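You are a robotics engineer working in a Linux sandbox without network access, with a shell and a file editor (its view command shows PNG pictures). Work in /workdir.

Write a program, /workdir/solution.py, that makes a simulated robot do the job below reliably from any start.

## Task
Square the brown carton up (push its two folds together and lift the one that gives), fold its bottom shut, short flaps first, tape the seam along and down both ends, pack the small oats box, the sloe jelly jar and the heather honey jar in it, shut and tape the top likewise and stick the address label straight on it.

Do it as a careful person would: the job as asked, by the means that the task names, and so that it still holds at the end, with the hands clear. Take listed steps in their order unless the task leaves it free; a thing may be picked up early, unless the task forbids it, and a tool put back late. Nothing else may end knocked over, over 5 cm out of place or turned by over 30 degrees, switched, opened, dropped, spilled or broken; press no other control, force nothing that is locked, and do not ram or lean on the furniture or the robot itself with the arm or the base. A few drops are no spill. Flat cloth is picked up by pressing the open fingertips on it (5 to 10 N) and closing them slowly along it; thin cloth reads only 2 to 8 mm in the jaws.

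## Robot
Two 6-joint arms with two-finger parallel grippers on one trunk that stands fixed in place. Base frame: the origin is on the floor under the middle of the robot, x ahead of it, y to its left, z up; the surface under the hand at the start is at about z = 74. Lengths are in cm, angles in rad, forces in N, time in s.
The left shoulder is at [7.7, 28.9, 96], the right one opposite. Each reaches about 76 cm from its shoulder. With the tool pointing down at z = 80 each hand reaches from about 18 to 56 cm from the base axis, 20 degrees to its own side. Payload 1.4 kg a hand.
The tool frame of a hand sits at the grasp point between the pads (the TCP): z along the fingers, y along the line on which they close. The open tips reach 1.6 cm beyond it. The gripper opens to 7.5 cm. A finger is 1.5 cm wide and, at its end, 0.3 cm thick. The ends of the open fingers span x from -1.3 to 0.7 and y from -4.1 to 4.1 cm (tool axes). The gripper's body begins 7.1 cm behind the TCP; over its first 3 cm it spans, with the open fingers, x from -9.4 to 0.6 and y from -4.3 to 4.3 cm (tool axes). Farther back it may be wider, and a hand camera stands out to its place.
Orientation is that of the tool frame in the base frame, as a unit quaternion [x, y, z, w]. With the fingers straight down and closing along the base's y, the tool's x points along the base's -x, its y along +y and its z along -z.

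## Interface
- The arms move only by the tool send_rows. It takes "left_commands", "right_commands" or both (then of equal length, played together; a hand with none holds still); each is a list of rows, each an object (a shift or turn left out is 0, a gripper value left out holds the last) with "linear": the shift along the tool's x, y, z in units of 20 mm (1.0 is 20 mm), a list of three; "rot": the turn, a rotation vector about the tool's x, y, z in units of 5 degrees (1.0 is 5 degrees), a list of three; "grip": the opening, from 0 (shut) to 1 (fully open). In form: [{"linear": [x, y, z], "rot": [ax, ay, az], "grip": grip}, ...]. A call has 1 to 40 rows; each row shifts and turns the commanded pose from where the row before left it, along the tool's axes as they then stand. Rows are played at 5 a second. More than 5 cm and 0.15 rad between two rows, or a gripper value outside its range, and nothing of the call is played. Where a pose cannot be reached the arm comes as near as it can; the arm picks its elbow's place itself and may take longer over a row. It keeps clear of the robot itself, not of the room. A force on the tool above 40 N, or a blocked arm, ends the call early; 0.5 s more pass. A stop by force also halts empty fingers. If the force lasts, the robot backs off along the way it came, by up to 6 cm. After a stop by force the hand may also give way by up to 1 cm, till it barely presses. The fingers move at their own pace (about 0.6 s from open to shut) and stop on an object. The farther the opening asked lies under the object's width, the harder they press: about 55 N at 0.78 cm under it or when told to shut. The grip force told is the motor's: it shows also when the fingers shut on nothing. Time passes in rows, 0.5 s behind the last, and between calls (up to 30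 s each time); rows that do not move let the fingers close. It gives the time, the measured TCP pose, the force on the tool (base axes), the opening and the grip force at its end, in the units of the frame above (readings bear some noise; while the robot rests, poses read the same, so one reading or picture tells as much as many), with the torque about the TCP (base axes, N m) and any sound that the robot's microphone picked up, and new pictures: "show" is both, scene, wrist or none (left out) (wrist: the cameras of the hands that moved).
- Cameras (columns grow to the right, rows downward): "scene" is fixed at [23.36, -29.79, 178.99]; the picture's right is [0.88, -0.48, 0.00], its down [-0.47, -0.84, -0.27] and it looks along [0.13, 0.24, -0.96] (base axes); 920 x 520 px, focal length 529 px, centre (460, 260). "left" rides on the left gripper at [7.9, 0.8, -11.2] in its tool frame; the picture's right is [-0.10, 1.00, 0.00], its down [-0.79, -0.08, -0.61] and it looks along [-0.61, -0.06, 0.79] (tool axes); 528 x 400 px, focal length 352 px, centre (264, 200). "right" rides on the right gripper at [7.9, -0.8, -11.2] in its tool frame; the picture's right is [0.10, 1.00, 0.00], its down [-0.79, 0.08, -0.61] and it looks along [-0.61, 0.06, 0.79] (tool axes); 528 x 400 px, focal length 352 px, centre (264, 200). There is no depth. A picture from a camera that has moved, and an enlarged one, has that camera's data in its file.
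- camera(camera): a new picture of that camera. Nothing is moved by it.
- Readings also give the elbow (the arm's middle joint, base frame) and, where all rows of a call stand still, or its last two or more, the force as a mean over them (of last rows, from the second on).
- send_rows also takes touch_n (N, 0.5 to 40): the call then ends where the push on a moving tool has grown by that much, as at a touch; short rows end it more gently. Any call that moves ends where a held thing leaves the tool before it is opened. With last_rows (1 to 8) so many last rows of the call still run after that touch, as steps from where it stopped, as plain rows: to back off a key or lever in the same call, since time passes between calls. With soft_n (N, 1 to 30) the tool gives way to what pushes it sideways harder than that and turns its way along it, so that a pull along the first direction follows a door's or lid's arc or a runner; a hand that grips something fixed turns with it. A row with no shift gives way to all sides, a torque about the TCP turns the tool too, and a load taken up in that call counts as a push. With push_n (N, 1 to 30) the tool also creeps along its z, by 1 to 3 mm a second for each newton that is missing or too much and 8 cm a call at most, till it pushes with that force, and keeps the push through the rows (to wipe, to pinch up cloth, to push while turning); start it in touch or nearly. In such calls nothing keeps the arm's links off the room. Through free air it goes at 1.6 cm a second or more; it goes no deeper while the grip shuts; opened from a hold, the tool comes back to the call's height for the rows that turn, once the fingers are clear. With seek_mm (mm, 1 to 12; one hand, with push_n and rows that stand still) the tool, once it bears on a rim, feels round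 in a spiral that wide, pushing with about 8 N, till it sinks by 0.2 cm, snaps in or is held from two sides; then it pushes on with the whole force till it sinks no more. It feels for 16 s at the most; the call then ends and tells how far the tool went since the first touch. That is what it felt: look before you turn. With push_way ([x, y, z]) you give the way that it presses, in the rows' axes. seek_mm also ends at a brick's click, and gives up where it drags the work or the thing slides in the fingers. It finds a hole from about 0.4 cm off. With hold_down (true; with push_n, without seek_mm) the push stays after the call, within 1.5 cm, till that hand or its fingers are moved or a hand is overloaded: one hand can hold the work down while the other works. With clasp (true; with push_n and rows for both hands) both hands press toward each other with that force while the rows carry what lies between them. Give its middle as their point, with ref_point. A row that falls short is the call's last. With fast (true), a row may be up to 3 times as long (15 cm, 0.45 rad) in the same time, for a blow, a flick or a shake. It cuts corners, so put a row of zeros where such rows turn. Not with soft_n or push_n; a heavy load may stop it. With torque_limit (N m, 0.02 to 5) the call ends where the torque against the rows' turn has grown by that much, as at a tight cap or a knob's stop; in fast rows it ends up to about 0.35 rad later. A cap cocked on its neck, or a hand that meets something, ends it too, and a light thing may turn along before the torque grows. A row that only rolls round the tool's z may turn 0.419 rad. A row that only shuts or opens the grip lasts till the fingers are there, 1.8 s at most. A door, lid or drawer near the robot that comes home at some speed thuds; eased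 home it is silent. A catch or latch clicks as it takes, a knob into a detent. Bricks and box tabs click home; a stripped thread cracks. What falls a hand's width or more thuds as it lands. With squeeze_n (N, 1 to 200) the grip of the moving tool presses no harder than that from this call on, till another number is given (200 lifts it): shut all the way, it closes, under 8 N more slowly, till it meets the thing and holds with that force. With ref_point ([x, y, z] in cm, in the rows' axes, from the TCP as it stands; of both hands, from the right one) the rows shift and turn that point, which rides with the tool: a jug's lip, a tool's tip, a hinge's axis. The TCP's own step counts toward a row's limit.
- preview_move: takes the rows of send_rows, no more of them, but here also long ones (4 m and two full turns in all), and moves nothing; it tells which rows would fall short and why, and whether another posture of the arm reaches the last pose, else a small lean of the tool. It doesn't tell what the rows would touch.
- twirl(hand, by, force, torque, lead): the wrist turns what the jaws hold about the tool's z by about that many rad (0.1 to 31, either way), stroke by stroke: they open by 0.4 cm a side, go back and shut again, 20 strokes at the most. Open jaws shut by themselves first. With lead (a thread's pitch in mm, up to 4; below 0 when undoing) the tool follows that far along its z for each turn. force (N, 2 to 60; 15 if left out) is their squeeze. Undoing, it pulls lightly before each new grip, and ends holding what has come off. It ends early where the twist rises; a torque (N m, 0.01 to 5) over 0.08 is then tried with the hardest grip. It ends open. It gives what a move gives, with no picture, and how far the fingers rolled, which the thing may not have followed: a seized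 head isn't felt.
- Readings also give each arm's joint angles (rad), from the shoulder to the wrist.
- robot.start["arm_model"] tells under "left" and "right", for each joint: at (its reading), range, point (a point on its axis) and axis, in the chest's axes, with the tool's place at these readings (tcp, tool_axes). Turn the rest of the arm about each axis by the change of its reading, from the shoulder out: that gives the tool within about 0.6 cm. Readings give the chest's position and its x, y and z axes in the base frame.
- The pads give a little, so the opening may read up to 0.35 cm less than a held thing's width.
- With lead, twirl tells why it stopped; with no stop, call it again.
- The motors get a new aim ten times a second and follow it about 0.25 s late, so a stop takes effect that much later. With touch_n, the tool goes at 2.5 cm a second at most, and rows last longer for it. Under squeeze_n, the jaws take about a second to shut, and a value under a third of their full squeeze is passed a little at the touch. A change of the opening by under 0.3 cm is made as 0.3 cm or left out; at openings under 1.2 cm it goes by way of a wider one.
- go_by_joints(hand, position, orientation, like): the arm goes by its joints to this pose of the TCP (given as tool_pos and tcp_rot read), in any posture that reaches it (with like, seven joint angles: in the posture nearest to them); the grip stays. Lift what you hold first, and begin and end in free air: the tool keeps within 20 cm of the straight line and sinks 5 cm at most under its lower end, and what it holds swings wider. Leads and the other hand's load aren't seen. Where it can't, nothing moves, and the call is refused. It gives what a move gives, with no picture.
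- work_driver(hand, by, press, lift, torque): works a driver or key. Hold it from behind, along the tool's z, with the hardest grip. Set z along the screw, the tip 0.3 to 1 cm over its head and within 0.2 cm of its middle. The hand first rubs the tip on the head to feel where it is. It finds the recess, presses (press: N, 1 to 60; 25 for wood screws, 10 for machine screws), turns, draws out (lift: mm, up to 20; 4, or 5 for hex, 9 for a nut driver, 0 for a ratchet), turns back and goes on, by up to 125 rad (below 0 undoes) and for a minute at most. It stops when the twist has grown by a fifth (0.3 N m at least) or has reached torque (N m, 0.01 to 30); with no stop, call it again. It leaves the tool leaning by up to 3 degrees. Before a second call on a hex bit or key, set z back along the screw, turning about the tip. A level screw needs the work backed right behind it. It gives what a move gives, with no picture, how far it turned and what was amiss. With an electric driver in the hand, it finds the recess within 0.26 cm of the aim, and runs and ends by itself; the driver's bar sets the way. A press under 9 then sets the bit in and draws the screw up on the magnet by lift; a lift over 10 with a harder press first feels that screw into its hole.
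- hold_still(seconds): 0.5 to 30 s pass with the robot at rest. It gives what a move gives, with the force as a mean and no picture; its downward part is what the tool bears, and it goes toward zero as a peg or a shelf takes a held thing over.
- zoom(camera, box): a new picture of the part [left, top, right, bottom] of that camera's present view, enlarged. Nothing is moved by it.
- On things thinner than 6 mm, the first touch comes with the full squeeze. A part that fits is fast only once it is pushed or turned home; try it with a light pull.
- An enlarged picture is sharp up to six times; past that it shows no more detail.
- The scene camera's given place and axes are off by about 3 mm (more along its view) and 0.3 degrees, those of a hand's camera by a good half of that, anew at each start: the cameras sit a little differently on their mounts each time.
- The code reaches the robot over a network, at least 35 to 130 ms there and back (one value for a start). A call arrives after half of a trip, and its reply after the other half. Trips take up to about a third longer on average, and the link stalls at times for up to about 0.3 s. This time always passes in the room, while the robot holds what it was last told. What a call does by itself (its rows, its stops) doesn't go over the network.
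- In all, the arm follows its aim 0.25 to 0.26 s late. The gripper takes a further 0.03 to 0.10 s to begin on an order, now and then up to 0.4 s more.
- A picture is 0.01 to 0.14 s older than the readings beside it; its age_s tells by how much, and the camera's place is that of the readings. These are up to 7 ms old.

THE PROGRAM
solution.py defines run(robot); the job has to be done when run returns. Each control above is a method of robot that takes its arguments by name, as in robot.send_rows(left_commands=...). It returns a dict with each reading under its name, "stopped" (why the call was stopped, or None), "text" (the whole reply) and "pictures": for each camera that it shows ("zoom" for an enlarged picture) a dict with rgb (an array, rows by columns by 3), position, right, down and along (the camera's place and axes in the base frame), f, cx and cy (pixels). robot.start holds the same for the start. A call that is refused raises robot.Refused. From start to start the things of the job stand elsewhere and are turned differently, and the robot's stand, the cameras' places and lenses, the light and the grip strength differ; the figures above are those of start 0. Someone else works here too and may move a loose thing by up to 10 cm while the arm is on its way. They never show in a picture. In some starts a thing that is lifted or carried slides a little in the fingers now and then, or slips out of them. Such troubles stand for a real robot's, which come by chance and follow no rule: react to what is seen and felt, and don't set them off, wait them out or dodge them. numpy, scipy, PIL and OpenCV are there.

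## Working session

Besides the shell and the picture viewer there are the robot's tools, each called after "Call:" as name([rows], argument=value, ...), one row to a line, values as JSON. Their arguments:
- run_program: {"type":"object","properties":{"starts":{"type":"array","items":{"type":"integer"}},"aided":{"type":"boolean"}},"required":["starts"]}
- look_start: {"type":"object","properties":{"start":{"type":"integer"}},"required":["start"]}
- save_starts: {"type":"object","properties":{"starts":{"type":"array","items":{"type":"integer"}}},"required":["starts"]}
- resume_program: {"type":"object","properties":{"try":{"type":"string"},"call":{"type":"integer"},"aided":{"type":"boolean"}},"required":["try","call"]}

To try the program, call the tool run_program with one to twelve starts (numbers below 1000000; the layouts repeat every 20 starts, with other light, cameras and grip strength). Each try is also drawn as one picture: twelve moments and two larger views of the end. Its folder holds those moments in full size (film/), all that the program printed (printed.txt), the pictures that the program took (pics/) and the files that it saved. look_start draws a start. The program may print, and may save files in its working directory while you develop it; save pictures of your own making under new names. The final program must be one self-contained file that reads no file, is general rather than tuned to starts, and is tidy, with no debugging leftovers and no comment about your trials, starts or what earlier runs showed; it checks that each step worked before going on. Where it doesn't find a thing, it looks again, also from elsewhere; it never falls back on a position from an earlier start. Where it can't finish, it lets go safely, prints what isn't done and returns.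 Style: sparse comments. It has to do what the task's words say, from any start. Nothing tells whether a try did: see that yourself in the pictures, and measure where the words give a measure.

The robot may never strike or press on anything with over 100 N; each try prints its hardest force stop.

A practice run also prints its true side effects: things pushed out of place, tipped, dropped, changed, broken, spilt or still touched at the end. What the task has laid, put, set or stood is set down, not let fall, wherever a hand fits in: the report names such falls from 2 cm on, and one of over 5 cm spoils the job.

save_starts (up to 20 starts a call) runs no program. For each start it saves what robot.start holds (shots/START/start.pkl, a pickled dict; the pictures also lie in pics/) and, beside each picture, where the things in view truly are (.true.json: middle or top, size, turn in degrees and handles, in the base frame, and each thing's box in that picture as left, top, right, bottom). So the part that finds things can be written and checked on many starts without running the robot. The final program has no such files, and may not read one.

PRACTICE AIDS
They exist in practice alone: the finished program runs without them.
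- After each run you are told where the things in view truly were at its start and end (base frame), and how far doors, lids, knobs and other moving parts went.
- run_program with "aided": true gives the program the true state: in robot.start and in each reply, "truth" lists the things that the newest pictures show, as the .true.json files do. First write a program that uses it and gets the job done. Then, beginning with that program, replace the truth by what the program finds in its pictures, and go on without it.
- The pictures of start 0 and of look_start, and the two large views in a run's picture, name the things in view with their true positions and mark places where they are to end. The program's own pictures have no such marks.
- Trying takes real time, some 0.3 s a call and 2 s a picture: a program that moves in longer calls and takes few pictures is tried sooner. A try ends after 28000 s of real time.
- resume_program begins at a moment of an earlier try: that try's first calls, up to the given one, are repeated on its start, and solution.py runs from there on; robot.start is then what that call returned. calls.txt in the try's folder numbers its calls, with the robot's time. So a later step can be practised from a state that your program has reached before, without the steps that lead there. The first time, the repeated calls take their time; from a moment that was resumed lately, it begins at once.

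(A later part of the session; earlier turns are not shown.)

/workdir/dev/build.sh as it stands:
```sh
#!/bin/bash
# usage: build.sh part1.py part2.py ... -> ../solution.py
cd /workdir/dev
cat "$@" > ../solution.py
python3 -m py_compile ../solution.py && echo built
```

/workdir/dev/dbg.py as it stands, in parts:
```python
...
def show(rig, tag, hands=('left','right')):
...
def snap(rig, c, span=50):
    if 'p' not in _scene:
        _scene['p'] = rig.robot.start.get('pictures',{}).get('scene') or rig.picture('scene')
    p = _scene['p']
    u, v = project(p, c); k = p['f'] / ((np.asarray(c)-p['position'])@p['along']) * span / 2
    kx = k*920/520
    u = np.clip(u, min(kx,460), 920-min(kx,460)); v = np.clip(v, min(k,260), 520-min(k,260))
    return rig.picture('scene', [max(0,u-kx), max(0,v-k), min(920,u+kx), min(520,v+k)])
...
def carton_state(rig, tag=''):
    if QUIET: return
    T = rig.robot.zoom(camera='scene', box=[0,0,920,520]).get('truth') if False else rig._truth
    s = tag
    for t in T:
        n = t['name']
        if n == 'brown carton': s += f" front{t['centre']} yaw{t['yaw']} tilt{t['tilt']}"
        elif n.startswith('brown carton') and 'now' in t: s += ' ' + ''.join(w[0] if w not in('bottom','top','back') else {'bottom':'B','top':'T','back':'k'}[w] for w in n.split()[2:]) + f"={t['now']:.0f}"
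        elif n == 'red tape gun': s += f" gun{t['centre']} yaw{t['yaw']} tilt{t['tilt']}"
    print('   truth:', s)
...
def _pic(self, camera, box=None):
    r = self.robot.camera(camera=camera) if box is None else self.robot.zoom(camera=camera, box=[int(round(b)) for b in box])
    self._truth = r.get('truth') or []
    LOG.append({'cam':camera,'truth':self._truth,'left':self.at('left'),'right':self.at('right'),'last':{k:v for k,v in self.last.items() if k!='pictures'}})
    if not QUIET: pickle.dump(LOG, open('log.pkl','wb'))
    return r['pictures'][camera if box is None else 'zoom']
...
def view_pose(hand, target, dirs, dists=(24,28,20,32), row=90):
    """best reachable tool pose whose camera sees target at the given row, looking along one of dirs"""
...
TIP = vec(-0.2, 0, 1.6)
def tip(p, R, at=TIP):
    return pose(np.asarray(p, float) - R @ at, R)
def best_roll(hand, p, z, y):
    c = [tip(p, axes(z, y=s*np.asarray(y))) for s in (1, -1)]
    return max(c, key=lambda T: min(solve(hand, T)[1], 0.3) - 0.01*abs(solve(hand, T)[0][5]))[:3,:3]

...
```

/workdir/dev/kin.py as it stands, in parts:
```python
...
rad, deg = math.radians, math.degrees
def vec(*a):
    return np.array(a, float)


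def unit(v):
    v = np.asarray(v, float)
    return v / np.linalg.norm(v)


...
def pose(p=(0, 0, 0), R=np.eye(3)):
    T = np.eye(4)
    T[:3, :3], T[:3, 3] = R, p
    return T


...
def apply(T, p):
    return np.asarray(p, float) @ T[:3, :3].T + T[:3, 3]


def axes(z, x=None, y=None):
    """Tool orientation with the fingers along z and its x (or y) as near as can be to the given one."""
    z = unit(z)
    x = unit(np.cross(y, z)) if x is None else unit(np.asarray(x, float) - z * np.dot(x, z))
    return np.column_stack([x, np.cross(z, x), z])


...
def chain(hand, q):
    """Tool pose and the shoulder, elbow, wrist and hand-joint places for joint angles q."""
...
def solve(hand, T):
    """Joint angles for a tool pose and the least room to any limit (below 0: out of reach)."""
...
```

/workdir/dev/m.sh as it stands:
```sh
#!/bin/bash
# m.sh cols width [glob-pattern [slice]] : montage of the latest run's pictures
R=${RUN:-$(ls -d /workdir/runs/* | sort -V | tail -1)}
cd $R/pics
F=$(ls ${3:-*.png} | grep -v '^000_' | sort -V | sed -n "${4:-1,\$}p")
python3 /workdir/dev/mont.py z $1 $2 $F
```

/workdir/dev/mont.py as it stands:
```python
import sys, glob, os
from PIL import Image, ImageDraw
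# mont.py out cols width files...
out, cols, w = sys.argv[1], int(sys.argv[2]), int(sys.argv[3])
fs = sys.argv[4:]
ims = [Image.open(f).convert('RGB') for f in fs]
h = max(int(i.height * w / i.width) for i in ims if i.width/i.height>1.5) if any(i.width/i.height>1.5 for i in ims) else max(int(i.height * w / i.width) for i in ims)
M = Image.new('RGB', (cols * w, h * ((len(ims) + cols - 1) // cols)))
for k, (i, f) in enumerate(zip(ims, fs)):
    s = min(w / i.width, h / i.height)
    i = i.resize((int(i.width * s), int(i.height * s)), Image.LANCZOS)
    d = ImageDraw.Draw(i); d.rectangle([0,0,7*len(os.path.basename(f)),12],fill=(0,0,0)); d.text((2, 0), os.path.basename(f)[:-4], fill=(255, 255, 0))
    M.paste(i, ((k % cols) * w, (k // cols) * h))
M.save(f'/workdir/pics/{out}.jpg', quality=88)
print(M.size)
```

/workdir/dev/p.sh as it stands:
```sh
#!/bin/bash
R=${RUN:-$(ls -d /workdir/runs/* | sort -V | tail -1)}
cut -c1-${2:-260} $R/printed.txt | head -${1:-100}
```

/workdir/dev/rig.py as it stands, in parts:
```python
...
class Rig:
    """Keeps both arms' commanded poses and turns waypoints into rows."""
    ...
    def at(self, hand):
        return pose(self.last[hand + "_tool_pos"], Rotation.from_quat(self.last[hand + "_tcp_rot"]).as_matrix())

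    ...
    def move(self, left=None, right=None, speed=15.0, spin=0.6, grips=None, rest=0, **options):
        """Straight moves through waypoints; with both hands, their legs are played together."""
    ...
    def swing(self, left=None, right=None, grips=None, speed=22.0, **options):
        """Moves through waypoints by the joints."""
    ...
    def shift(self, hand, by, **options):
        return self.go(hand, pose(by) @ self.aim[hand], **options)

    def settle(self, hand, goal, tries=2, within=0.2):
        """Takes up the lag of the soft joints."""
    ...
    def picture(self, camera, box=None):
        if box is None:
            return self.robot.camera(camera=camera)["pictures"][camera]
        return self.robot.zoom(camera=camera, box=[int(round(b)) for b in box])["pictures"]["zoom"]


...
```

Call:
run_program(starts=[0], aided=true)

```text
start 0: the program ran to its end; ended at 26 s after 21 calls; force stops 0; side effects: none; picture: runs/007_start0/film.png
truly, at the start (base frame, cm): brown carton middle [39.6, -16.6, 74.2], turned -102.0 degrees; small oats box middle [27.4, 16.5, 75.8], turned 49.0 degrees; brown carton inside top [35.2, -15.6, 81.8], turned -102.0 degrees; sloe jelly jar middle [29.7, 4.3, 77.1], turned 36.0 degrees; heather honey jar middle [37.1, 23.5, 77.1], turned -93.0 degrees; address label middle [51.0, 15.4, 81.5], turned -59.0 degrees; brown carton left bottom flap middle [32.0, -11.3, 74.8], turned to 0.0 degrees (shut 90.0, open 0.0); brown carton front bottom flap middle [30.9, -14.6, 74.2], turned to 0.0 degrees (shut 90.0, open 0.0); brown carton left wall middle [40.3, -13.1, 74.8], turned to 2.0 degrees (shut 90.0, open 0.0); brown carton left top flap middle [48.6, -15.0, 74.8], turned to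 0.0 degrees (shut 90.0, open 0.0); brown carton back bottom flap middle [27.7, -29.3, 75.1], turned to 0.0 degrees (shut 90.0, open 0.0); brown carton front top flap middle [48.2, -18.5, 74.2], turned to 0.0 degrees (shut 90.0, open 0.0); label feeder middle [53.2, 16.7, 77.7], turned -59.0 degrees; brown carton back wall middle [36.3, -31.2, 75.1], turned to 178.0 degrees (shut 90.0, open 0.0); brown carton back top flap middle [45.0, -33.1, 75.1], turned to 0.0 degrees (shut 90.0, open 0.0)
truly, at the end (base frame, cm): brown carton middle [44.0, -16.1, 74.2], turned -79.0 degrees; small oats box middle [27.4, 16.5, 75.8], turned 49.0 degrees; brown carton inside top [39.6, -17.0, 81.9], turned -79.0 degrees; sloe jelly jar middle [29.7, 4.3, 77.1], turned 36.0 degrees; heather honey jar middle [37.1, 23.5, 77.1], turned -93.0 degrees; address label middle [51.0, 15.4, 81.5], turned -59.0 degrees; brown carton left wall middle [43.4, -12.7, 74.8], turned to 2.0 degrees (shut 90.0, open 0.0); brown carton left top flap middle [51.7, -11.1, 74.8], turned to 0.3 degrees (shut 90.0, open 0.0); brown carton left bottom flap middle [35.0, -14.3, 74.8], turned to 0.3 degrees (shut 90.0, open 0.0); brown carton front top flap middle [52.8, -14.4, 74.2], turned to -0.0 degrees (shut 90.0, open 0.0); brown carton front bottom flap middle [35.3, -17.8, 74.2], turned to -0.0 degrees (shut 90.0, open 0.0); red tape gun middle [47.3, -58.9, 76.9], turned -5.0 degrees; label feeder middle [53.2, 16.7, 77.7], turned -59.0 degrees; brown carton back bottom flap middle [38.1, -32.5, 75.1], turned to 0.5 degrees (shut 90.0, open 0.0); brown carton back wall middle [46.9, -30.8, 75.1], turned to 178.0 degrees (shut 90.0, open 0.0); brown carton back top flap middle [55.6, -29.1, 75.1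], turned to 0.5 degrees (shut 90.0, open 0.0)
truly, parts that move: brown carton left bottom flap turns from 90 (shut) to 0 (open) degrees: 0 at the start, 0 to 0.3 on the way, 0.3 at the end; brown carton front bottom flap turns from 90 (shut) to 0 (open) degrees: 0 at the start, -0.3 to 0 on the way, -0 at the end; brown carton left wall turns from 90 (shut) to 0 (open) degrees: 2 at the start, 2 to 2 on the way, 2 at the end; brown carton left top flap turns from 90 (shut) to 0 (open) degrees: 0 at the start, 0 to 0.3 on the way, 0.3 at the end; brown carton back bottom flap turns from 90 (shut) to 0 (open) degrees: 0 at the start, 0 to 0.6 on the way, 0.5 at the end; brown carton front top flap turns from 90 (shut) to 0 (open) degrees: 0 at the start, -0.3 to 0 on the way, -0 at the end; brown carton back wall turns from 90 (shut) to 0 (open) degrees: 178 at the start, 178 to 178 on the way, 178 at the end; brown carton back top flap turns from 90 (shut) to 0 (open) degrees: 0 at the start, 0 to 0.6 on the way, 0.5 at the end
7 1.1] r0.8 F[-4  5  5] w0.00 | r [ 33.1 -44.3  75.6] e[-0.7 -4.6  0.6] r9.3 F[-10 -12  15] w0.00
   truth:  front[39.5, -17.3, 74.2] yaw-103.0 tilt0 lw=2 lBf=0 lTf=0 kw=178 fBf=0 fTf=0 kBf=0 kTf=0 gun[47.3, -58.9, 76.9] yaw-5.0 tilt0
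[8.3] 8 | l [41.9 -5.5 75.7] e[0.5 0.8 1.1] r0.9 F[-3  5  5] w0.00 | r [ 34.1 -43.1  75.9] e[ 0.2 -3.5 -1. ] r8.0 F[ 0 -7 -2] w0.00
   truth:  front[39.1, -17.2, 74.2] yaw-101.0 tilt0 lw=2 lTf=0 kw=178 lBf=0 kBf=0 fTf=0 kTf=0 fBf=0 gun[47.3, -58.9, 76.9] yaw-5.0 tilt0
[9.7] 20 | l [41.9 -5.5 75.7] e[0.5 0.8 1.1] r0.9 F[-2  5  5] w0.00 | r [ 34.7 -43.   78.6] e[ 0.7 -4.  -0.7] r9.1 F[-2 -8 -1] w0.00
   truth:  front[39.3, -17.2, 75.0] yaw-100.0 tilt5 lw=2 lTf=0 kw=178 lBf=0 fTf=0 kBf=0 kTf=0 fBf=0 gun[47.3, -58.9, 76.9] yaw-5.0 tilt0
[11.4] 45 | l [42.  -4.8 75.7] e[0.6 1.5 1.1] r2.7 F[-1  6  5] w0.00 | r [ 36.1 -41.5  83.2] e[ 1.5 -5.3 -0.6] r12.6 F[ -1 -12   0] w0.00
   truth:  front[40.1, -16.3, 76.4] yaw-98.0 tilt12 lw=2 rw=2 lTf=0 kw=178 lBf=0 rTf=-0 fTf=0 kBf=0 kTf=0 fBf=0
[13.2] 70 | l [42.1 -4.2 75.7] e[0.8 2.1 1.1] r3.8 F[0 8 6] w0.00 | r [ 38.4 -39.7  87. ] e[ 2.9 -7.8  0.4] r19.4 F[ -2 -18   5] w0.00
   truth:  front[40.9, -15.5, 77.6] yaw-95.0 tilt18 lw=2 lTf=0 rBf=-0 kw=178 lBf=0 rTf=-0 fTf=0 kBf=0 fBf=0 kTf=0
[14.8] 90 | l [42.1 -4.2 75.7] e[0.8 2.1 1.1] r3.8 F[0 8 6] w0.00 | r [ 42.4 -38.4  89.9] e[  6.1 -10.5   2.7] r28.6 F[  1 -22   8] w0.00
   truth:  front[42.1, -15.3, 78.5] yaw-88.0 tilt23 lw=2 lTf=0 kw=178 lBf=0 rTf=-0 kBf=0 fTf=0 fBf=0 kTf=0
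[16.8] 110 | l [42.  -3.8 75.8] e[0.7 2.4 1.1] r5.1 F[1 2 1] w0.00 | r [ 48.4 -36.9  94. ] e[12.  -9.   6.7] r42.2 F[ 0 -1 -1] w0.00 STOP stopped in row 4 (right hand): the arm was blocked (hand on something outside); the commanded pose is now the  // stops so far: 1
   truth:  front[44.0, -16.1, 74.2] yaw-79.0 tilt0 lw=2 lTf=0 lBf=0 fTf=-0 fBf=-0 kw=178 kBf=0 kTf=0 gun[47.3, -58.9, 76.9] yaw-5.0 tilt0
[20.0] back | l [42.1 -3.9 75.8] e[0.7 2.4 1.2] r4.9 F[0 0 1] w0.00 | r [ 41.4 -49.4  93.4] e[ 8.1 -7.3  9.7] r38.0 F[0 2 0] w0.00 // stops so far: 1
   truth:  front[44.0, -16.1, 74.2] yaw-79.0 tilt0 lw=2 lTf=0 lBf=0 fTf=-0 fBf=-0 gun[47.3, -58.9, 76.9] yaw-5.0 tilt0 kBf=0 kw=178 kTf=0
[20.0] wait | l [42.1 -3.9 75.8] e[0.7 2.4 1.2] r4.9 F[0 0 1] w0.00 | r [ 41.4 -49.4  93.4] e[ 8.1 -7.3  9.7] r38.0 F[0 2 0] w0.00 // stops so far: 1
   truth:  front[44.0, -16.1, 74.2] yaw-79.0 tilt0 lw=2 lTf=0 lBf=0 fTf=-0 fBf=-0 gun[47.3, -58.9, 76.9] yaw-5.0 tilt0 kBf=0 kw=178 kTf=0
```

```bash
cd /workdir/dev; ./p.sh 3; ./m.sh 3 520
```

```text
[5.1] down | l [42.1 -3.6 75.6] e[ 0.1 -0.2  1.2] r0.6 F[-2  2  3] w0.00 | r [ 32.9 -44.9  75.6] e[ 0.1 -0.3  1.2] r0.7 F[-2 -1  7] w0.00
[6.9] push | l [41.9 -5.6 75.7] e[0.5 0.7 1.1] r0.8 F[-4  5  5] w0.00 | r [ 33.1 -44.3  75.6] e[-0.7 -4.6  0.6] r9.3 F[-10 -12  15] w0.00
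   truth:  front[39.5, -17.3, 74.2] yaw-103.0 tilt0 lw=2 lBf=0 lTf=0 kw=178 fBf=0 fTf=0 kBf=0 kTf=0 gun[47.3, -58.9, 76.9] yaw-5.0 tilt0
(1560, 879)
```

View /workdir/pics/z.jpg

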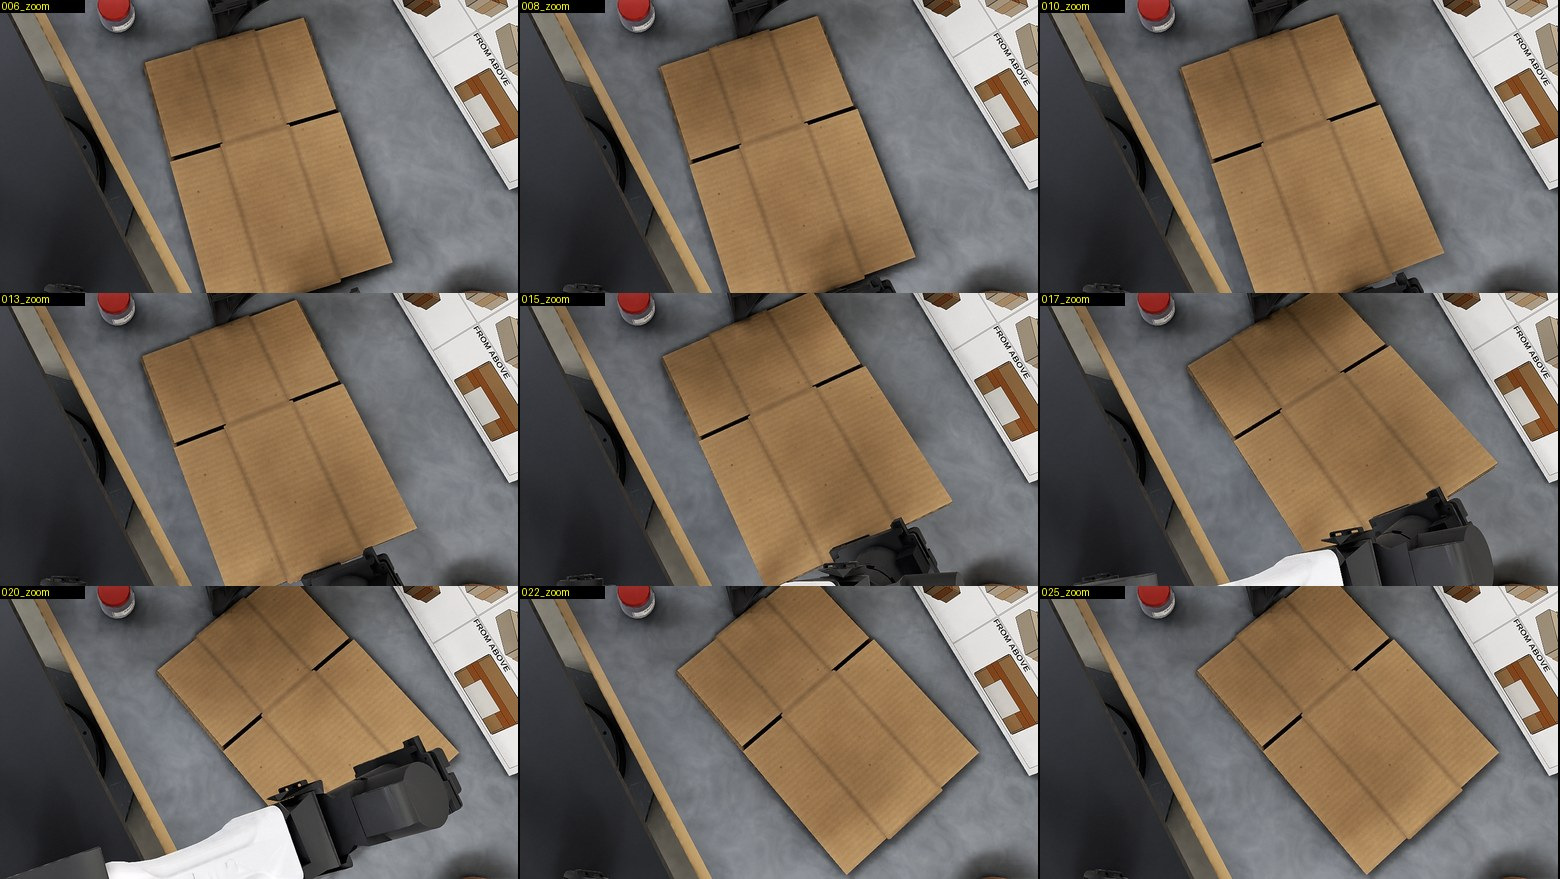

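```bash
cd /workdir/dev && python3 - <<'EOF'
s=open('dbg.py').read()
s=s.replace("'last':{k:v","'aim':dict(self.aim),'last':{k:v")
s+='''
KP = vec(80,80,80,10,10,10)
def jac(hand, T, at):
    q = solve(hand, T)[0]; p = apply(chain(hand,q)[0], at)
    return q, np.column_stack([(apply(chain(hand, q+1e-4*d)[0], at)-p)/1e-4 for d in np.eye(6)])
def loaded(hand, T, F, at=TIP):
    """aim that puts the tool at T while it pushes with F"""
    q, J = jac(hand, T, at)
    return chain(hand, q + J.T@np.asarray(F,float)/100/KP)[0]
def flat_frame(robot):
    t = [t for t in robot.start['truth'] if t['name']=='brown carton back wall'][0]
    yaw = [t for t in robot.start['truth'] if t['name']=='brown carton inside'][0]['yaw']
    e = vec(math.cos(rad(yaw)), math.sin(rad(yaw)), 0); n = np.cross(Z, e)
    return vec(*t['centre'][:2], 74) - 15*e, e, n
def peek(rig, tag=''):
    rig.picture('scene'); carton_state(rig, tag)
'''
s=s.replace('''f"={t['now']:.0f}"''','''f"={t['now']:.1f}"''')
open('dbg.py','w').write(s)
EOF
cat > e3.py <<'EOF'

def run(robot):
    rig = Rig(robot)
    c, e, n = flat_frame(robot)
    Lf, Rf = c - 11*e, c + 26*e
    T = view_pose('left', Lf+5*n, [e+0.5*n-0.8*Z], dists=(17,20))
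    rig.swing(left=[pose(5*Z)@T, T]); rig.picture('left',[204,45,324,135])
    RL = best_roll('left', Lf, -Z*math.cos(rad(40)) + e*math.sin(rad(40)), e)
    rig.swing(left=[pose(5*Z)@T, tip(Lf-1.5*e+10*Z, RL)], grips={'left':0})
    rig.move(left=[tip(Lf-1.5*e+2*Z, RL),tip(Lf-1.5*e-0.8*Z, RL)], speed=8)
    rig.move(left=tip(Lf+0.3*e-0.6*Z, RL), speed=5)
    for tilt, h in ((30,0.65),(30,0.9),(5,0.2)):
        RR = axes(-Z*math.cos(rad(tilt)) + unit(-e+0.3*n)*math.sin(rad(tilt)), y=-e)
        rig.swing(right=tip(Rf+2*e+6*Z, RR), grips={'right':0})
        rig.move(right=tip(Rf+2*e-0.8*Z, RR), speed=6)
        z0 = apply(rig.at('right'),TIP)[2]-74
        G = tip(Rf+2*e+(z0+h)*Z, RR); rig.move(right=pose(0.7*Z)@G, speed=4); rig.settle('right',G,3,0.1); show(rig,f'tilt {tilt} h {h} z0 {z0:.2f}',['right'])
        rig.shift('right',-2.5*e, speed=3); show(rig,'touch',['right'])
        P = rig.at('right'); PL = rig.at('left')
        for F in (8,16,24):
            rig.move(right=loaded('right',P,-F*e), left=loaded('left',PL,F*e-3*Z), speed=4, spin=0.2, rest=2); show(rig,f'F {F}')
            snap(rig, c+7*e, 50); carton_state(rig)
        rig.move(right=P, left=loaded('left',PL,-3*Z)); rig.shift('right',3*e+3*Z)
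EOF
./build.sh kin.py rig.py dbg.py e3.py; python3 mock.py 0
```

```text
built
mock time 54 calls 44
```

Call:
run_program(starts=[0], aided=true)

```text
start 0: the program ran to its end; ended at 61 s after 49 calls; force stops 0; side effects: parcel is still touched; parcel left is still touched; picture: runs/008_start0/film.png
truly, at the start (base frame, cm): brown carton middle [39.6, -16.6, 74.2], turned -102.0 degrees; small oats box middle [27.4, 16.5, 75.8], turned 49.0 degrees; brown carton inside top [35.2, -15.6, 81.8], turned -102.0 degrees; sloe jelly jar middle [29.7, 4.3, 77.1], turned 36.0 degrees; heather honey jar middle [37.1, 23.5, 77.1], turned -93.0 degrees; address label middle [51.0, 15.4, 81.5], turned -59.0 degrees; brown carton left bottom flap middle [32.0, -11.3, 74.8], turned to 0.0 degrees (shut 90.0, open 0.0); brown carton front bottom flap middle [30.9, -14.6, 74.2], turned to 0.0 degrees (shut 90.0, open 0.0); brown carton left wall middle [40.3, -13.1, 74.8], turned to 2.0 degrees (shut 90.0, open 0.0); brown carton left top flap middle [48.6, -15.0, 74.8], turned to 0.0 degrees (shut 90.0, open 0.0); brown carton back bottom flap middle [27.7, -29.3, 75.1], turned to 0.0 degrees (shut 90.0, open 0.0); brown carton front top flap middle [48.2, -18.5, 74.2], turned to 0.0 degrees (shut 90.0, open 0.0); label feeder middle [53.2, 16.7, 77.7], turned -59.0 degrees; brown carton back wall middle [36.3, -31.2, 75.1], turned to 178.0 degrees (shut 90.0, open 0.0); brown carton back top flap middle [45.0, -33.1, 75.1], turned to 0.0 degrees (shut 90.0, open 0.0)
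truly, at the end (base frame, cm): brown carton middle [39.4, -16.8, 74.2], turned -101.0 degrees; small oats box middle [27.4, 16.5, 75.8], turned 49.0 degrees; brown carton inside top [35.0, -15.9, 81.8], turned -101.0 degrees; sloe jelly jar middle [29.7, 4.3, 77.1], turned 36.0 degrees; heather honey jar middle [37.1, 23.5, 77.1], turned -93.0 degrees; address label middle [51.0, 15.4, 81.5], turned -59.0 degrees; brown carton left wall middle [40.1, -13.3, 74.8], turned to 2.0 degrees (shut 90.0, open 0.0); brown carton right wall middle [35.7, -34.9, 74.4], turned to 2.0 degrees (shut 90.0, open 0.0); brown carton left bottom flap middle [31.8, -11.6, 74.8], turned to 0.0 degrees (shut 90.0, open 0.0); brown carton left top flap middle [48.4, -15.0, 74.8], turned to 0.0 degrees (shut 90.0, open 0.0); brown carton right bottom flap middle [27.4, -33.2, 74.4], turned to -0.0 degrees (shut 90.0, open 0.0); brown carton back wall middle [36.4, -31.5, 75.1], turned to 178.0 degrees (shut 90.0, open 0.0); brown carton front bottom flap middle [30.7, -15.0, 74.2], turned to 0.0 degrees (shut 90.0, open 0.0); brown carton front top flap middle [48.1, -18.5, 74.2], turned to 0.0 degrees (shut 90.0, open 0.0); brown carton back bottom flap middle [27.7, -29.7, 75.1], turned to 0.0 degrees (shut 90.0, open 0.0); brown carton back top flap middle [45.1, -33.2, 75.1], turned to 0.0 degrees (shut 90.0, open 0.0)
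truly, parts that move: brown carton left bottom flap turns from 90 (shut) to 0 (open) degrees: 0 at the start, 0 to 0 on the way, 0 at the end; brown carton front bottom flap turns from 90 (shut) to 0 (open) degrees: 0 at the start, 0 to 0 on the way, 0 at the end; brown carton left wall turns from 90 (shut) to 0 (open) degrees: 2 at the start, 2 to 2.2 on the way, 2 at the end; brown carton left top flap turns from 90 (shut) to 0 (open) degrees: 0 at the start, 0 to 0 on the way, 0 at the end; brown carton back bottom flap turns from 90 (shut) to 0 (open) degrees: 0 at the start, 0 to 0 on the way, 0 at the end; brown carton front top flap turns from 90 (shut) to 0 (open) degrees: 0 at the start, 0 to 0 on the way, 0 at the end; brown carton back wall turns from 90 (shut) to 0 (open) degrees: 178 at the start, 177.7 to 178 on the way, 178 at the end; brown carton back top flap turns from 90 (shut) to 0 (open) degrees: 0 at the start, 0 to 0 on the way, 0 at the end
 kw=177.9 lBf=0.0 lTf=0.0 kBf=0.0 kTf=0.0 fBf=0.0 fTf=0.0 gun[47.3, -58.9, 76.9] yaw-5.0 tilt0
[24.3] F 24 | l [41.5 -5.5 76. ] e[ 4.1  7.4 -3.9] r17.4 F[ 3 22  4] w0.00 | r [ 33.5 -42.2  76.2] e[ 1.7 -9.8 -4.4] r27.8 F[ -3 -21   0] w0.00
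   truth:  front[39.4, -16.8, 74.2] yaw-102.0 tilt0 lw=2.2 kw=177.7 lBf=0.0 lTf=0.0 kBf=0.0 kTf=0.0 fBf=0.0 fTf=0.0 gun[47.3, -58.9, 76.9] yaw-5.0 tilt0
[33.7] tilt 30 h 0.9 z0 0.25 | r [ 33.  -44.6  76.5] e[-0.  -0.2  0. ] r0.5 F[ 0 -2  0] w0.00
[35.3] touch | r [ 33.3 -42.8  76.2] e[-0.2 -0.8 -0.3] r0.5 F[-1 -4  0] w0.00
[37.4] F 8 | l [41.7 -5.1 75.8] e[ 1.2  2.2 -0.2] r4.2 F[3 7 3] w0.00 | r [ 33.4 -42.6  76.1] e[ 0.7 -3.7 -1.1] r9.7 F[-1 -7  0] w0.00
   truth:  front[39.4, -16.8, 74.2] yaw-102.0 tilt0 lw=2.0 kw=178.0 lBf=0.0 lTf=0.0 kBf=0.0 fBf=0.0 fTf=0.0 kTf=0.0 gun[47.3, -58.9, 76.9] yaw-5.0 tilt0
[39.5] F 16 | l [41.6 -5.3 75.9] e[ 2.5  4.9 -2. ] r10.7 F[ 2 16  4] w0.00 | r [ 33.4 -42.4  76.2] e[ 1.3 -7.1 -2.6] r19.0 F[ -2 -14  -1] w0.00
   truth:  front[39.4, -16.8, 74.2] yaw-102.0 tilt0 lw=2.2 kw=177.8 lBf=0.0 lTf=0.0 kBf=0.0 fBf=0.0 fTf=0.0 kTf=0.0 gun[47.3, -58.9, 76.9] yaw-5.0 tilt0
[41.7] F 24 | l [41.5 -5.5 76.1] e[ 4.   7.3 -3.9] r17.5 F[ 7 21  3] w0.00 | r [ 33.3 -42.1  76.2] e[ 1.8 -9.9 -4.4] r28.2 F[ -4 -21   1] w0.00
   truth:  front[39.4, -16.8, 74.2] yaw-102.0 tilt0 lw=2.2 kw=177.7 lBf=0.0 lTf=0.0 kBf=0.0 fBf=0.0 fTf=0.0 kTf=0.0 gun[47.3, -58.9, 76.9] yaw-5.0 tilt0
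[50.7] tilt 5 h 0.2 z0 -0.01 | r [ 33.3 -44.   75.9] e[-0.2  0.  -0.1] r0.7 F[1 0 1] w0.00
[52.3] touch | r [ 33.8 -42.4  75.8] e[-0.3 -0.8 -0.3] r1.3 F[ 2 -3 -1] w0.00
[54.4] F 8 | l [41.7 -5.1 75.8] e[ 1.2  2.2 -0.2] r4.2 F[4 8 4] w0.00 | r [ 33.7 -42.2  75.7] e[ 0.  -3.6 -0.2] r8.4 F[-1 -7 -1] w0.00
   truth:  front[39.4, -16.8, 74.2] yaw-102.0 tilt0 lw=2.0 kw=178.0 lBf=0.0 lTf=0.0 kBf=0.0 kTf=0.0 fBf=0.0 fTf=0.0 gun[47.3, -58.9, 76.9] yaw-5.0 tilt0
[56.5] F 16 | l [41.6 -5.3 75.9] e[ 2.5  4.9 -2. ] r10.7 F[ 4 14  4] w0.00 | r [ 33.8 -42.   75.7] e[ 0.3 -7.  -0.8] r16.9 F[ -3 -16   0] w0.00
   truth:  front[39.4, -16.8, 74.2] yaw-101.0 tilt0 lw=2.0 kw=178.0 lBf=0.0 lTf=0.0 kBf=0.0 kTf=0.0 fBf=0.0 fTf=0.0 gun[47.3, -58.9, 76.9] yaw-5.0 tilt0
[58.7] F 24 | l [41.5 -5.5 76. ] e[ 4.   7.4 -3.9] r17.4 F[ 2 22  4] w0.00 | r [ 33.8 -41.8  75.7] e[  0.7 -10.3  -1.9] r25.5 F[ -4 -22   0] w0.00
   truth:  front[39.4, -16.8, 74.2] yaw-101.0 tilt0 lw=2.0 kw=178.0 lBf=0.0 lTf=0.0 kBf=0.0 kTf=0.0 fBf=0.0 fTf=0.0 gun[47.3, -58.9, 76.9] yaw-5.0 tilt0
```

```bash
cd /workdir/dev; ./p.sh 12; ./m.sh 4 440
```

```text
[16.3] tilt 30 h 0.65 z0 0.23 | r [ 33.  -44.6  76.4] e[-0.4  0.2 -0.1] r1.2 F[-1  2  1] w0.00
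[17.9] touch | r [ 33.7 -42.9  76.1] e[-0.2 -0.5 -0.4] r0.6 F[ 0 -3 -2] w0.00
[19.9] F 8 | l [41.8 -5.1 75.8] e[ 1.3  2.2 -0.2] r4.2 F[1 8 4] w0.00 | r [ 33.7 -42.7  76.2] e[ 0.6 -3.7 -1. ] r9.4 F[-1 -7  0] w0.00
   truth:  front[39.4, -16.8, 74.2] yaw-102.0 tilt0 lw=2.0 kw=177.9 lBf=0.0 lTf=0.0 kBf=0.0 kTf=0.0 fBf=0.0 fTf=0.0 gun[47.3, -58.9, 76.9] yaw-5.0 tilt0
[22.1] F 16 | l [41.6 -5.3 75.9] e[ 2.5  4.9 -2. ] r10.8 F[ 3 13  3] w0.00 | r [ 33.7 -42.5  76.2] e[ 1.3 -7.  -2.5] r18.7 F[ -3 -13   0] w0.00
   truth:  front[39.4, -16.8, 74.2] yaw-102.0 tilt0 lw=2.1 kw=177.9 lBf=0.0 lTf=0.0 kBf=0.0 kTf=0.0 fBf=0.0 fTf=0.0 gun[47.3, -58.9, 76.9] yaw-5.0 tilt0
[24.3] F 24 | l [41.5 -5.5 76. ] e[ 4.1  7.4 -3.9] r17.4 F[ 3 22  4] w0.00 | r [ 33.5 -42.2  76.2] e[ 1.7 -9.8 -4.4] r27.8 F[ -3 -21   0] w0.00
   truth:  front[39.4, -16.8, 74.2] yaw-102.0 tilt0 lw=2.2 kw=177.7 lBf=0.0 lTf=0.0 kBf=0.0 kTf=0.0 fBf=0.0 fTf=0.0 gun[47.3, -58.9, 76.9] yaw-5.0 tilt0
[33.7] tilt 30 h 0.9 z0 0.25 | r [ 33.  -44.6  76.5] e[-0.  -0.2  0. ] r0.5 F[ 0 -2  0] w0.00
[35.3] touch | r [ 33.3 -42.8  76.2] e[-0.2 -0.8 -0.3] r0.5 F[-1 -4  0] w0.00
[37.4] F 8 | l [41.7 -5.1 75.8] e[ 1.2  2.2 -0.2] r4.2 F[3 7 3] w0.00 | r [ 33.4 -42.6  76.1] e[ 0.7 -3.7 -1.1] r9.7 F[-1 -7  0] w0.00
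   truth:  front[39.4, -16.8, 74.2] yaw-102.0 tilt0 lw=2.0 kw=178.0 lBf=0.0 lTf=0.0 kBf=0.0 fBf=0.0 fTf=0.0 kTf=0.0 gun[47.3, -58.9, 76.9] yaw-5.0 tilt0
(1760, 744)
```

View /workdir/pics/z.jpg

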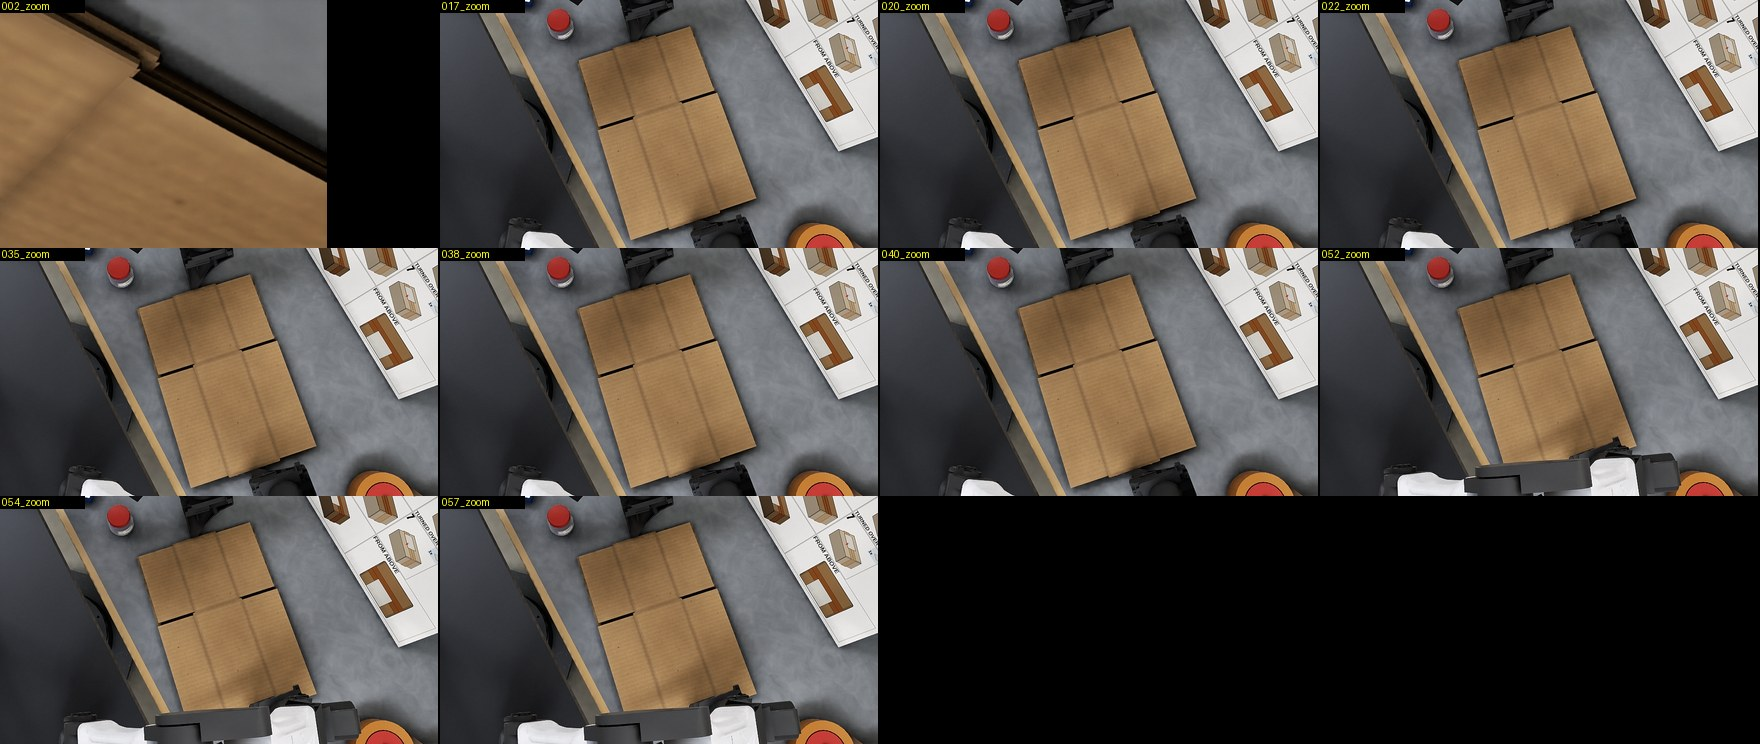

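```bash
cd /workdir/dev && cat > e3.py <<'EOF'

def run(robot):
    rig = Rig(robot)
    c, e, n = flat_frame(robot)
    Lf, Rf = c - 11*e, c + 26*e
    RL = best_roll('left', Lf, -Z*math.cos(rad(40)) + e*math.sin(rad(40)), e)
    tilt, h = 30, 0.65
    RR = axes(-Z*math.cos(rad(tilt)) + unit(-e+0.3*n)*math.sin(rad(tilt)), y=-e)
    rig.swing(left=tip(Lf-1.5*e+8*Z, RL), right=tip(Rf+2*e+6*Z, RR), grips={'left':0,'right':0})
    rig.move(left=[tip(Lf-1.5*e+2*Z, RL),tip(Lf-1.5*e-0.8*Z, RL)], right=[tip(Rf+2*e+2*Z, RR),tip(Rf+2*e-0.8*Z, RR)], speed=8)
    z0 = apply(rig.at('right'),TIP)[2]-74
    G = tip(Rf+2*e+(z0+h)*Z, RR); rig.move(left=tip(Lf+0.3*e-0.6*Z, RL), right=pose(0.7*Z)@G, speed=4); rig.settle('right',G,3,0.1)
    rig.shift('right',-2.5*e, speed=3); show(rig,'touch')
    P = rig.at('right'); PL = rig.at('left')
    def goto(a, F):
        d = 15*(e*(math.cos(rad(a))-math.cos(rad(2))) + Z*(math.sin(rad(a))-math.sin(rad(2))))
        dia = unit(22*e + 15*(e*math.cos(rad(a))+Z*math.sin(rad(a))))
        rig.move(right=loaded('right',pose(d)@P,-F*dia), left=loaded('left',PL,F*e*0.8-3*Z), speed=5, spin=0.2, rest=1)
    for a,F in ((2,18),(6,18),(12,16),(25,10),(45,6),(70,4),(90,3),(110,3)):
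        goto(a,F); show(rig,f'a {a} F {F}'); snap(rig, c+7*e+5*Z, 50); carton_state(rig)
    rig.shift('right',10*e, speed=4); show(rig,'back'); snap(rig, c+7*e+5*Z, 50); carton_state(rig)
    rig.shift('right',12*e, speed=4); show(rig,'back'); snap(rig, c+7*e+5*Z, 50); carton_state(rig)
    robot.hold_still(seconds=5); peek(rig)
EOF
./build.sh kin.py rig.py dbg.py e3.py; python3 mock.py 0
```

```text
built
mock time 29 calls 27
```

Call:
run_program(starts=[0], aided=true)

```text
start 0: the program ran to its end; ended at 38 s after 29 calls; force stops 0; side effects: none; picture: runs/009_start0/film.png
truly, at the start (base frame, cm): brown carton middle [39.6, -16.6, 74.2], turned -102.0 degrees; small oats box middle [27.4, 16.5, 75.8], turned 49.0 degrees; brown carton inside top [35.2, -15.6, 81.8], turned -102.0 degrees; sloe jelly jar middle [29.7, 4.3, 77.1], turned 36.0 degrees; heather honey jar middle [37.1, 23.5, 77.1], turned -93.0 degrees; address label middle [51.0, 15.4, 81.5], turned -59.0 degrees; brown carton left bottom flap middle [32.0, -11.3, 74.8], turned to 0.0 degrees (shut 90.0, open 0.0); brown carton front bottom flap middle [30.9, -14.6, 74.2], turned to 0.0 degrees (shut 90.0, open 0.0); brown carton left wall middle [40.3, -13.1, 74.8], turned to 2.0 degrees (shut 90.0, open 0.0); brown carton left top flap middle [48.6, -15.0, 74.8], turned to 0.0 degrees (shut 90.0, open 0.0); brown carton back bottom flap middle [27.7, -29.3, 75.1], turned to 0.0 degrees (shut 90.0, open 0.0); brown carton front top flap middle [48.2, -18.5, 74.2], turned to 0.0 degrees (shut 90.0, open 0.0); label feeder middle [53.2, 16.7, 77.7], turned -59.0 degrees; brown carton back wall middle [36.3, -31.2, 75.1], turned to 178.0 degrees (shut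 90.0, open 0.0); brown carton back top flap middle [45.0, -33.1, 75.1], turned to 0.0 degrees (shut 90.0, open 0.0)
truly, at the end (base frame, cm): brown carton middle [38.8, -17.0, 74.2], turned -105.0 degrees; small oats box middle [27.4, 16.5, 75.8], turned 49.0 degrees; brown carton inside top [34.5, -15.9, 81.8], turned -105.0 degrees; sloe jelly jar middle [29.7, 4.3, 77.1], turned 36.0 degrees; heather honey jar middle [37.1, 23.5, 77.1], turned -93.0 degrees; address label middle [51.0, 15.4, 81.5], turned -59.0 degrees; brown carton left wall middle [40.4, -10.7, 80.4], turned to 51.7 degrees (shut 90.0, open 0.0); brown carton left bottom flap middle [32.2, -8.6, 80.4], turned to 0.0 degrees (shut 90.0, open 0.0); brown carton left top flap middle [48.6, -13.0, 80.3], turned to 1.3 degrees (shut 90.0, open 0.0); brown carton right wall middle [34.8, -32.3, 80.1], turned to 51.7 degrees (shut 90.0, open 0.0); brown carton front bottom flap middle [30.2, -14.8, 74.2], turned to 0.6 degrees (shut 90.0, open 0.0); brown carton front top flap middle [47.4, -19.3, 74.2], turned to 0.0 degrees (shut 90.0, open 0.0); brown carton right top flap middle [43.0, -34.4, 80.1], turned to -0.0 degrees (shut 90.0, open 0.0); brown carton right bottom flap middle [26.6, -30.1, 80.1], turned to -0.0 degrees (shut 90.0, open 0.0); brown carton back wall middle [36.4, -26.0, 86.3], turned to 128.3 degrees (shut 90.0, open 0.0); brown carton back top flap middle [45.0, -28.3, 86.4], turned to -0.6 degrees (shut 90.0, open 0.0)
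truly, parts that move: brown carton left bottom flap turns from 90 (shut) to 0 (open) degrees: 0 at the start, 0 to 0 on the way, 0 at the end; brown carton front bottom flap turns from 90 (shut) to 0 (open) degrees: 0 at the start, 0 to 0.6 on the way, 0.6 at the end; brown carton left wall turns from 90 (shut) to 0 (open) degrees: 2 at the start, 2 to 112.5 on the way, 51.7 at the end; brown carton left top flap turns from 90 (shut) to 0 (open) degrees: 0 at the start, 0 to 5.1 on the way, 1.3 at the end; brown carton back bottom flap turns from 90 (shut) to 0 (open) degrees: 0 at the start, 0 to 0 on the way, 0 at the end; brown carton front top flap turns from 90 (shut) to 0 (open) degrees: 0 at the start, 0 to 0 on the way, 0 at the end; brown carton back wall turns from 90 (shut) to 0 (open) degrees: 178 at the start, 67.5 to 178 on the way, 128.3 at the end; brown carton back top flap turns from 90 (shut) to 0 (open) degrees: 0 at the start, -0.6 to 0 on the way, -0.6 at the end
 -2] w0.00
   truth:  front[39.6, -16.5, 74.2] yaw-102.0 tilt0 lw=3.9 lBf=0.0 kw=176.1 lTf=0.0 kBf=0.0 fBf=0.0 kTf=0.0 fTf=0.0 gun[47.3, -58.9, 76.9] yaw-5.0 tilt0
[15.4] a 12 F 16 | l [41.7 -4.9 75.9] e[ 2.   4.  -1.2] r8.2 F[ 2 13  3] w0.00 | r [ 33.4 -41.9  78.2] e[ 0.9 -6.7 -2.8] r17.4 F[ -3 -14   0] w0.00
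   truth:  front[39.5, -16.5, 74.2] yaw-103.0 tilt0 lw=9.7 lBf=0.0 kw=170.3 lTf=0.0 kBf=0.0 fBf=0.0 kTf=0.0 fTf=0.0 gun[47.3, -58.9, 76.9] yaw-5.0 tilt0
[17.1] a 25 F 10 | l [41.8 -4.8 75.8] e[ 1.3  2.3 -0.1] r4.4 F[1 8 3] w0.00 | r [ 33.5 -41.1  81.3] e[ 0.2 -4.2 -1.6] r10.2 F[-4 -9  0] w0.00
   truth:  front[39.4, -16.4, 74.2] yaw-103.0 tilt0 lw=22.1 rw=22.1 lBf=0.0 kw=157.9 lTf=0.0 rBf=-0.0 rTf=-0.0 fBf=0.0 kBf=0.0 kTf=0.0
[18.9] a 45 F 6 | l [42.  -4.6 75.7] e[1.  1.2 0.5] r2.1 F[1 5 2] w0.00 | r [ 34.2 -38.5  85.6] e[-0.  -2.5 -0.9] r5.8 F[-1 -5  1] w0.00
   truth:  front[39.6, -16.4, 74.2] yaw-103.0 tilt0 lw=41.9 rw=41.9 lBf=0.0 lTf=0.0 kw=138.1 rBf=-0.0 rTf=-0.0 fBf=0.0 kBf=0.0 kTf=0.0
[21.1] a 70 F 4 | l [42.  -4.5 75.7] e[0.8 0.7 0.8] r1.3 F[3 2 4] w0.00 | r [ 35.8 -33.4  89.6] e[ 0.2 -1.6 -0.2] r3.2 F[-1 -4  4] w0.00
   truth:  front[39.5, -16.4, 74.3] yaw-102.0 tilt1 lw=68.8 rw=68.8 lBf=0.0 lTf=0.0 kw=111.2 rBf=-0.0 rTf=-0.0 kBf=0.0 fBf=0.0 kTf=0.0
[23.1] a 90 F 3 | l [42.  -4.5 75.6] e[0.7 0.3 1. ] r1.2 F[1 1 4] w0.00 | r [ 37.  -27.7  90.8] e[ 0.3 -0.4  0.2] r0.7 F[ 2 -3  4] w0.00
   truth:  front[39.4, -16.4, 74.4] yaw-102.0 tilt1 lw=92.5 rw=92.5 lBf=0.0 lTf=0.0 kw=87.5 rBf=-0.0 rTf=-0.0 kBf=0.0 fBf=0.0 kTf=0.0
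[25.2] a 110 F 3 | l [42.  -4.5 75.6] e[0.7 0.4 0.9] r1.6 F[2 2 2] w0.00 | r [ 37.6 -23.2  90. ] e[-0.1 -0.9  0.5] r1.1 F[ 0 -2  2] w0.00
   truth:  front[38.8, -17.1, 74.5] yaw-105.0 tilt2 lw=112.5 rw=112.5 lBf=0.0 lTf=5.1 rTf=-0.0 kw=67.5 rBf=-0.0 kTf=-0.6 kBf=0.0 fBf=0.6
[28.6] back | l [42.  -4.5 75.6] e[0.7 0.4 0.9] r1.5 F[1 3 3] w0.00 | r [ 36.  -31.6  90.4] e[0.3 0.5 0.9] r2.4 F[-2  1  6] w0.00
   truth:  front[38.8, -17.0, 74.2] yaw-105.0 tilt0 lw=79.2 rw=79.2 lBf=0.0 lTf=1.3 rTf=-0.0 kw=100.8 rBf=-0.0 kTf=-0.6 kBf=0.0 fBf=0.6
[32.4] back | l [42.  -4.5 75.6] e[0.7 0.4 0.9] r1.5 F[2 3 4] w0.00 | r [ 33.3 -43.6  89.6] e[0.2 0.3 0.1] r0.6 F[-2  3 -2] w0.00
   truth:  front[38.8, -17.0, 74.2] yaw-105.0 tilt0 lw=51.7 lBf=0.0 lTf=1.3 rw=51.7 fBf=0.6 fTf=0.0 rTf=-0.0 rBf=-0.0 kw=128.3 kTf=-0.6
   truth:  front[38.8, -17.0, 74.2] yaw-105.0 tilt0 lw=51.7 lBf=0.0 lTf=1.3 rw=51.7 fBf=0.6 fTf=0.0 rTf=-0.0 rBf=-0.0 kw=128.3 kTf=-0.6
```

```bash
cd /workdir/dev; ./p.sh 7; ./m.sh 4 440 '*zoom.png' 3,10
```

```text
[10.0] touch | l [41.9 -4.6 75.6] e[0.3 0.4 1. ] r0.6 F[-3  4  4] w0.00 | r [ 33.7 -42.6  76.1] e[-0.1 -0.3 -0.2] r0.5 F[-2 -2  0] w0.00
[12.8] a 2 F 18 | l [41.7 -5.  75.9] e[ 2.2  4.5 -1.5] r9.4 F[ 1 16  4] w0.00 | r [ 33.6 -42.1  76.3] e[ 1.4 -7.7 -2.8] r20.5 F[ -4 -15   0] w0.00
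   truth:  front[39.6, -16.5, 74.2] yaw-102.0 tilt0 lw=2.3 lBf=0.0 kw=177.7 lTf=0.0 kBf=0.0 fBf=0.0 kTf=0.0 fTf=0.0 gun[47.3, -58.9, 76.9] yaw-5.0 tilt0
[14.0] a 6 F 18 | l [41.7 -5.  75.9] e[ 2.2  4.5 -1.5] r9.5 F[ 2 14  3] w0.00 | r [ 33.6 -42.   76.7] e[ 1.3 -7.6 -3.3] r20.4 F[ -4 -16  -2] w0.00
   truth:  front[39.6, -16.5, 74.2] yaw-102.0 tilt0 lw=3.9 lBf=0.0 kw=176.1 lTf=0.0 kBf=0.0 fBf=0.0 kTf=0.0 fTf=0.0 gun[47.3, -58.9, 76.9] yaw-5.0 tilt0
[15.4] a 12 F 16 | l [41.7 -4.9 75.9] e[ 2.   4.  -1.2] r8.2 F[ 2 13  3] w0.00 | r [ 33.4 -41.9  78.2] e[ 0.9 -6.7 -2.8] r17.4 F[ -3 -14   0] w0.00
   truth:  front[39.5, -16.5, 74.2] yaw-103.0 tilt0 lw=9.7 lBf=0.0 kw=170.3 lTf=0.0 kBf=0.0 fBf=0.0 kTf=0.0 fTf=0.0 gun[47.3, -58.9, 76.9] yaw-5.0 tilt0
(1760, 496)
```

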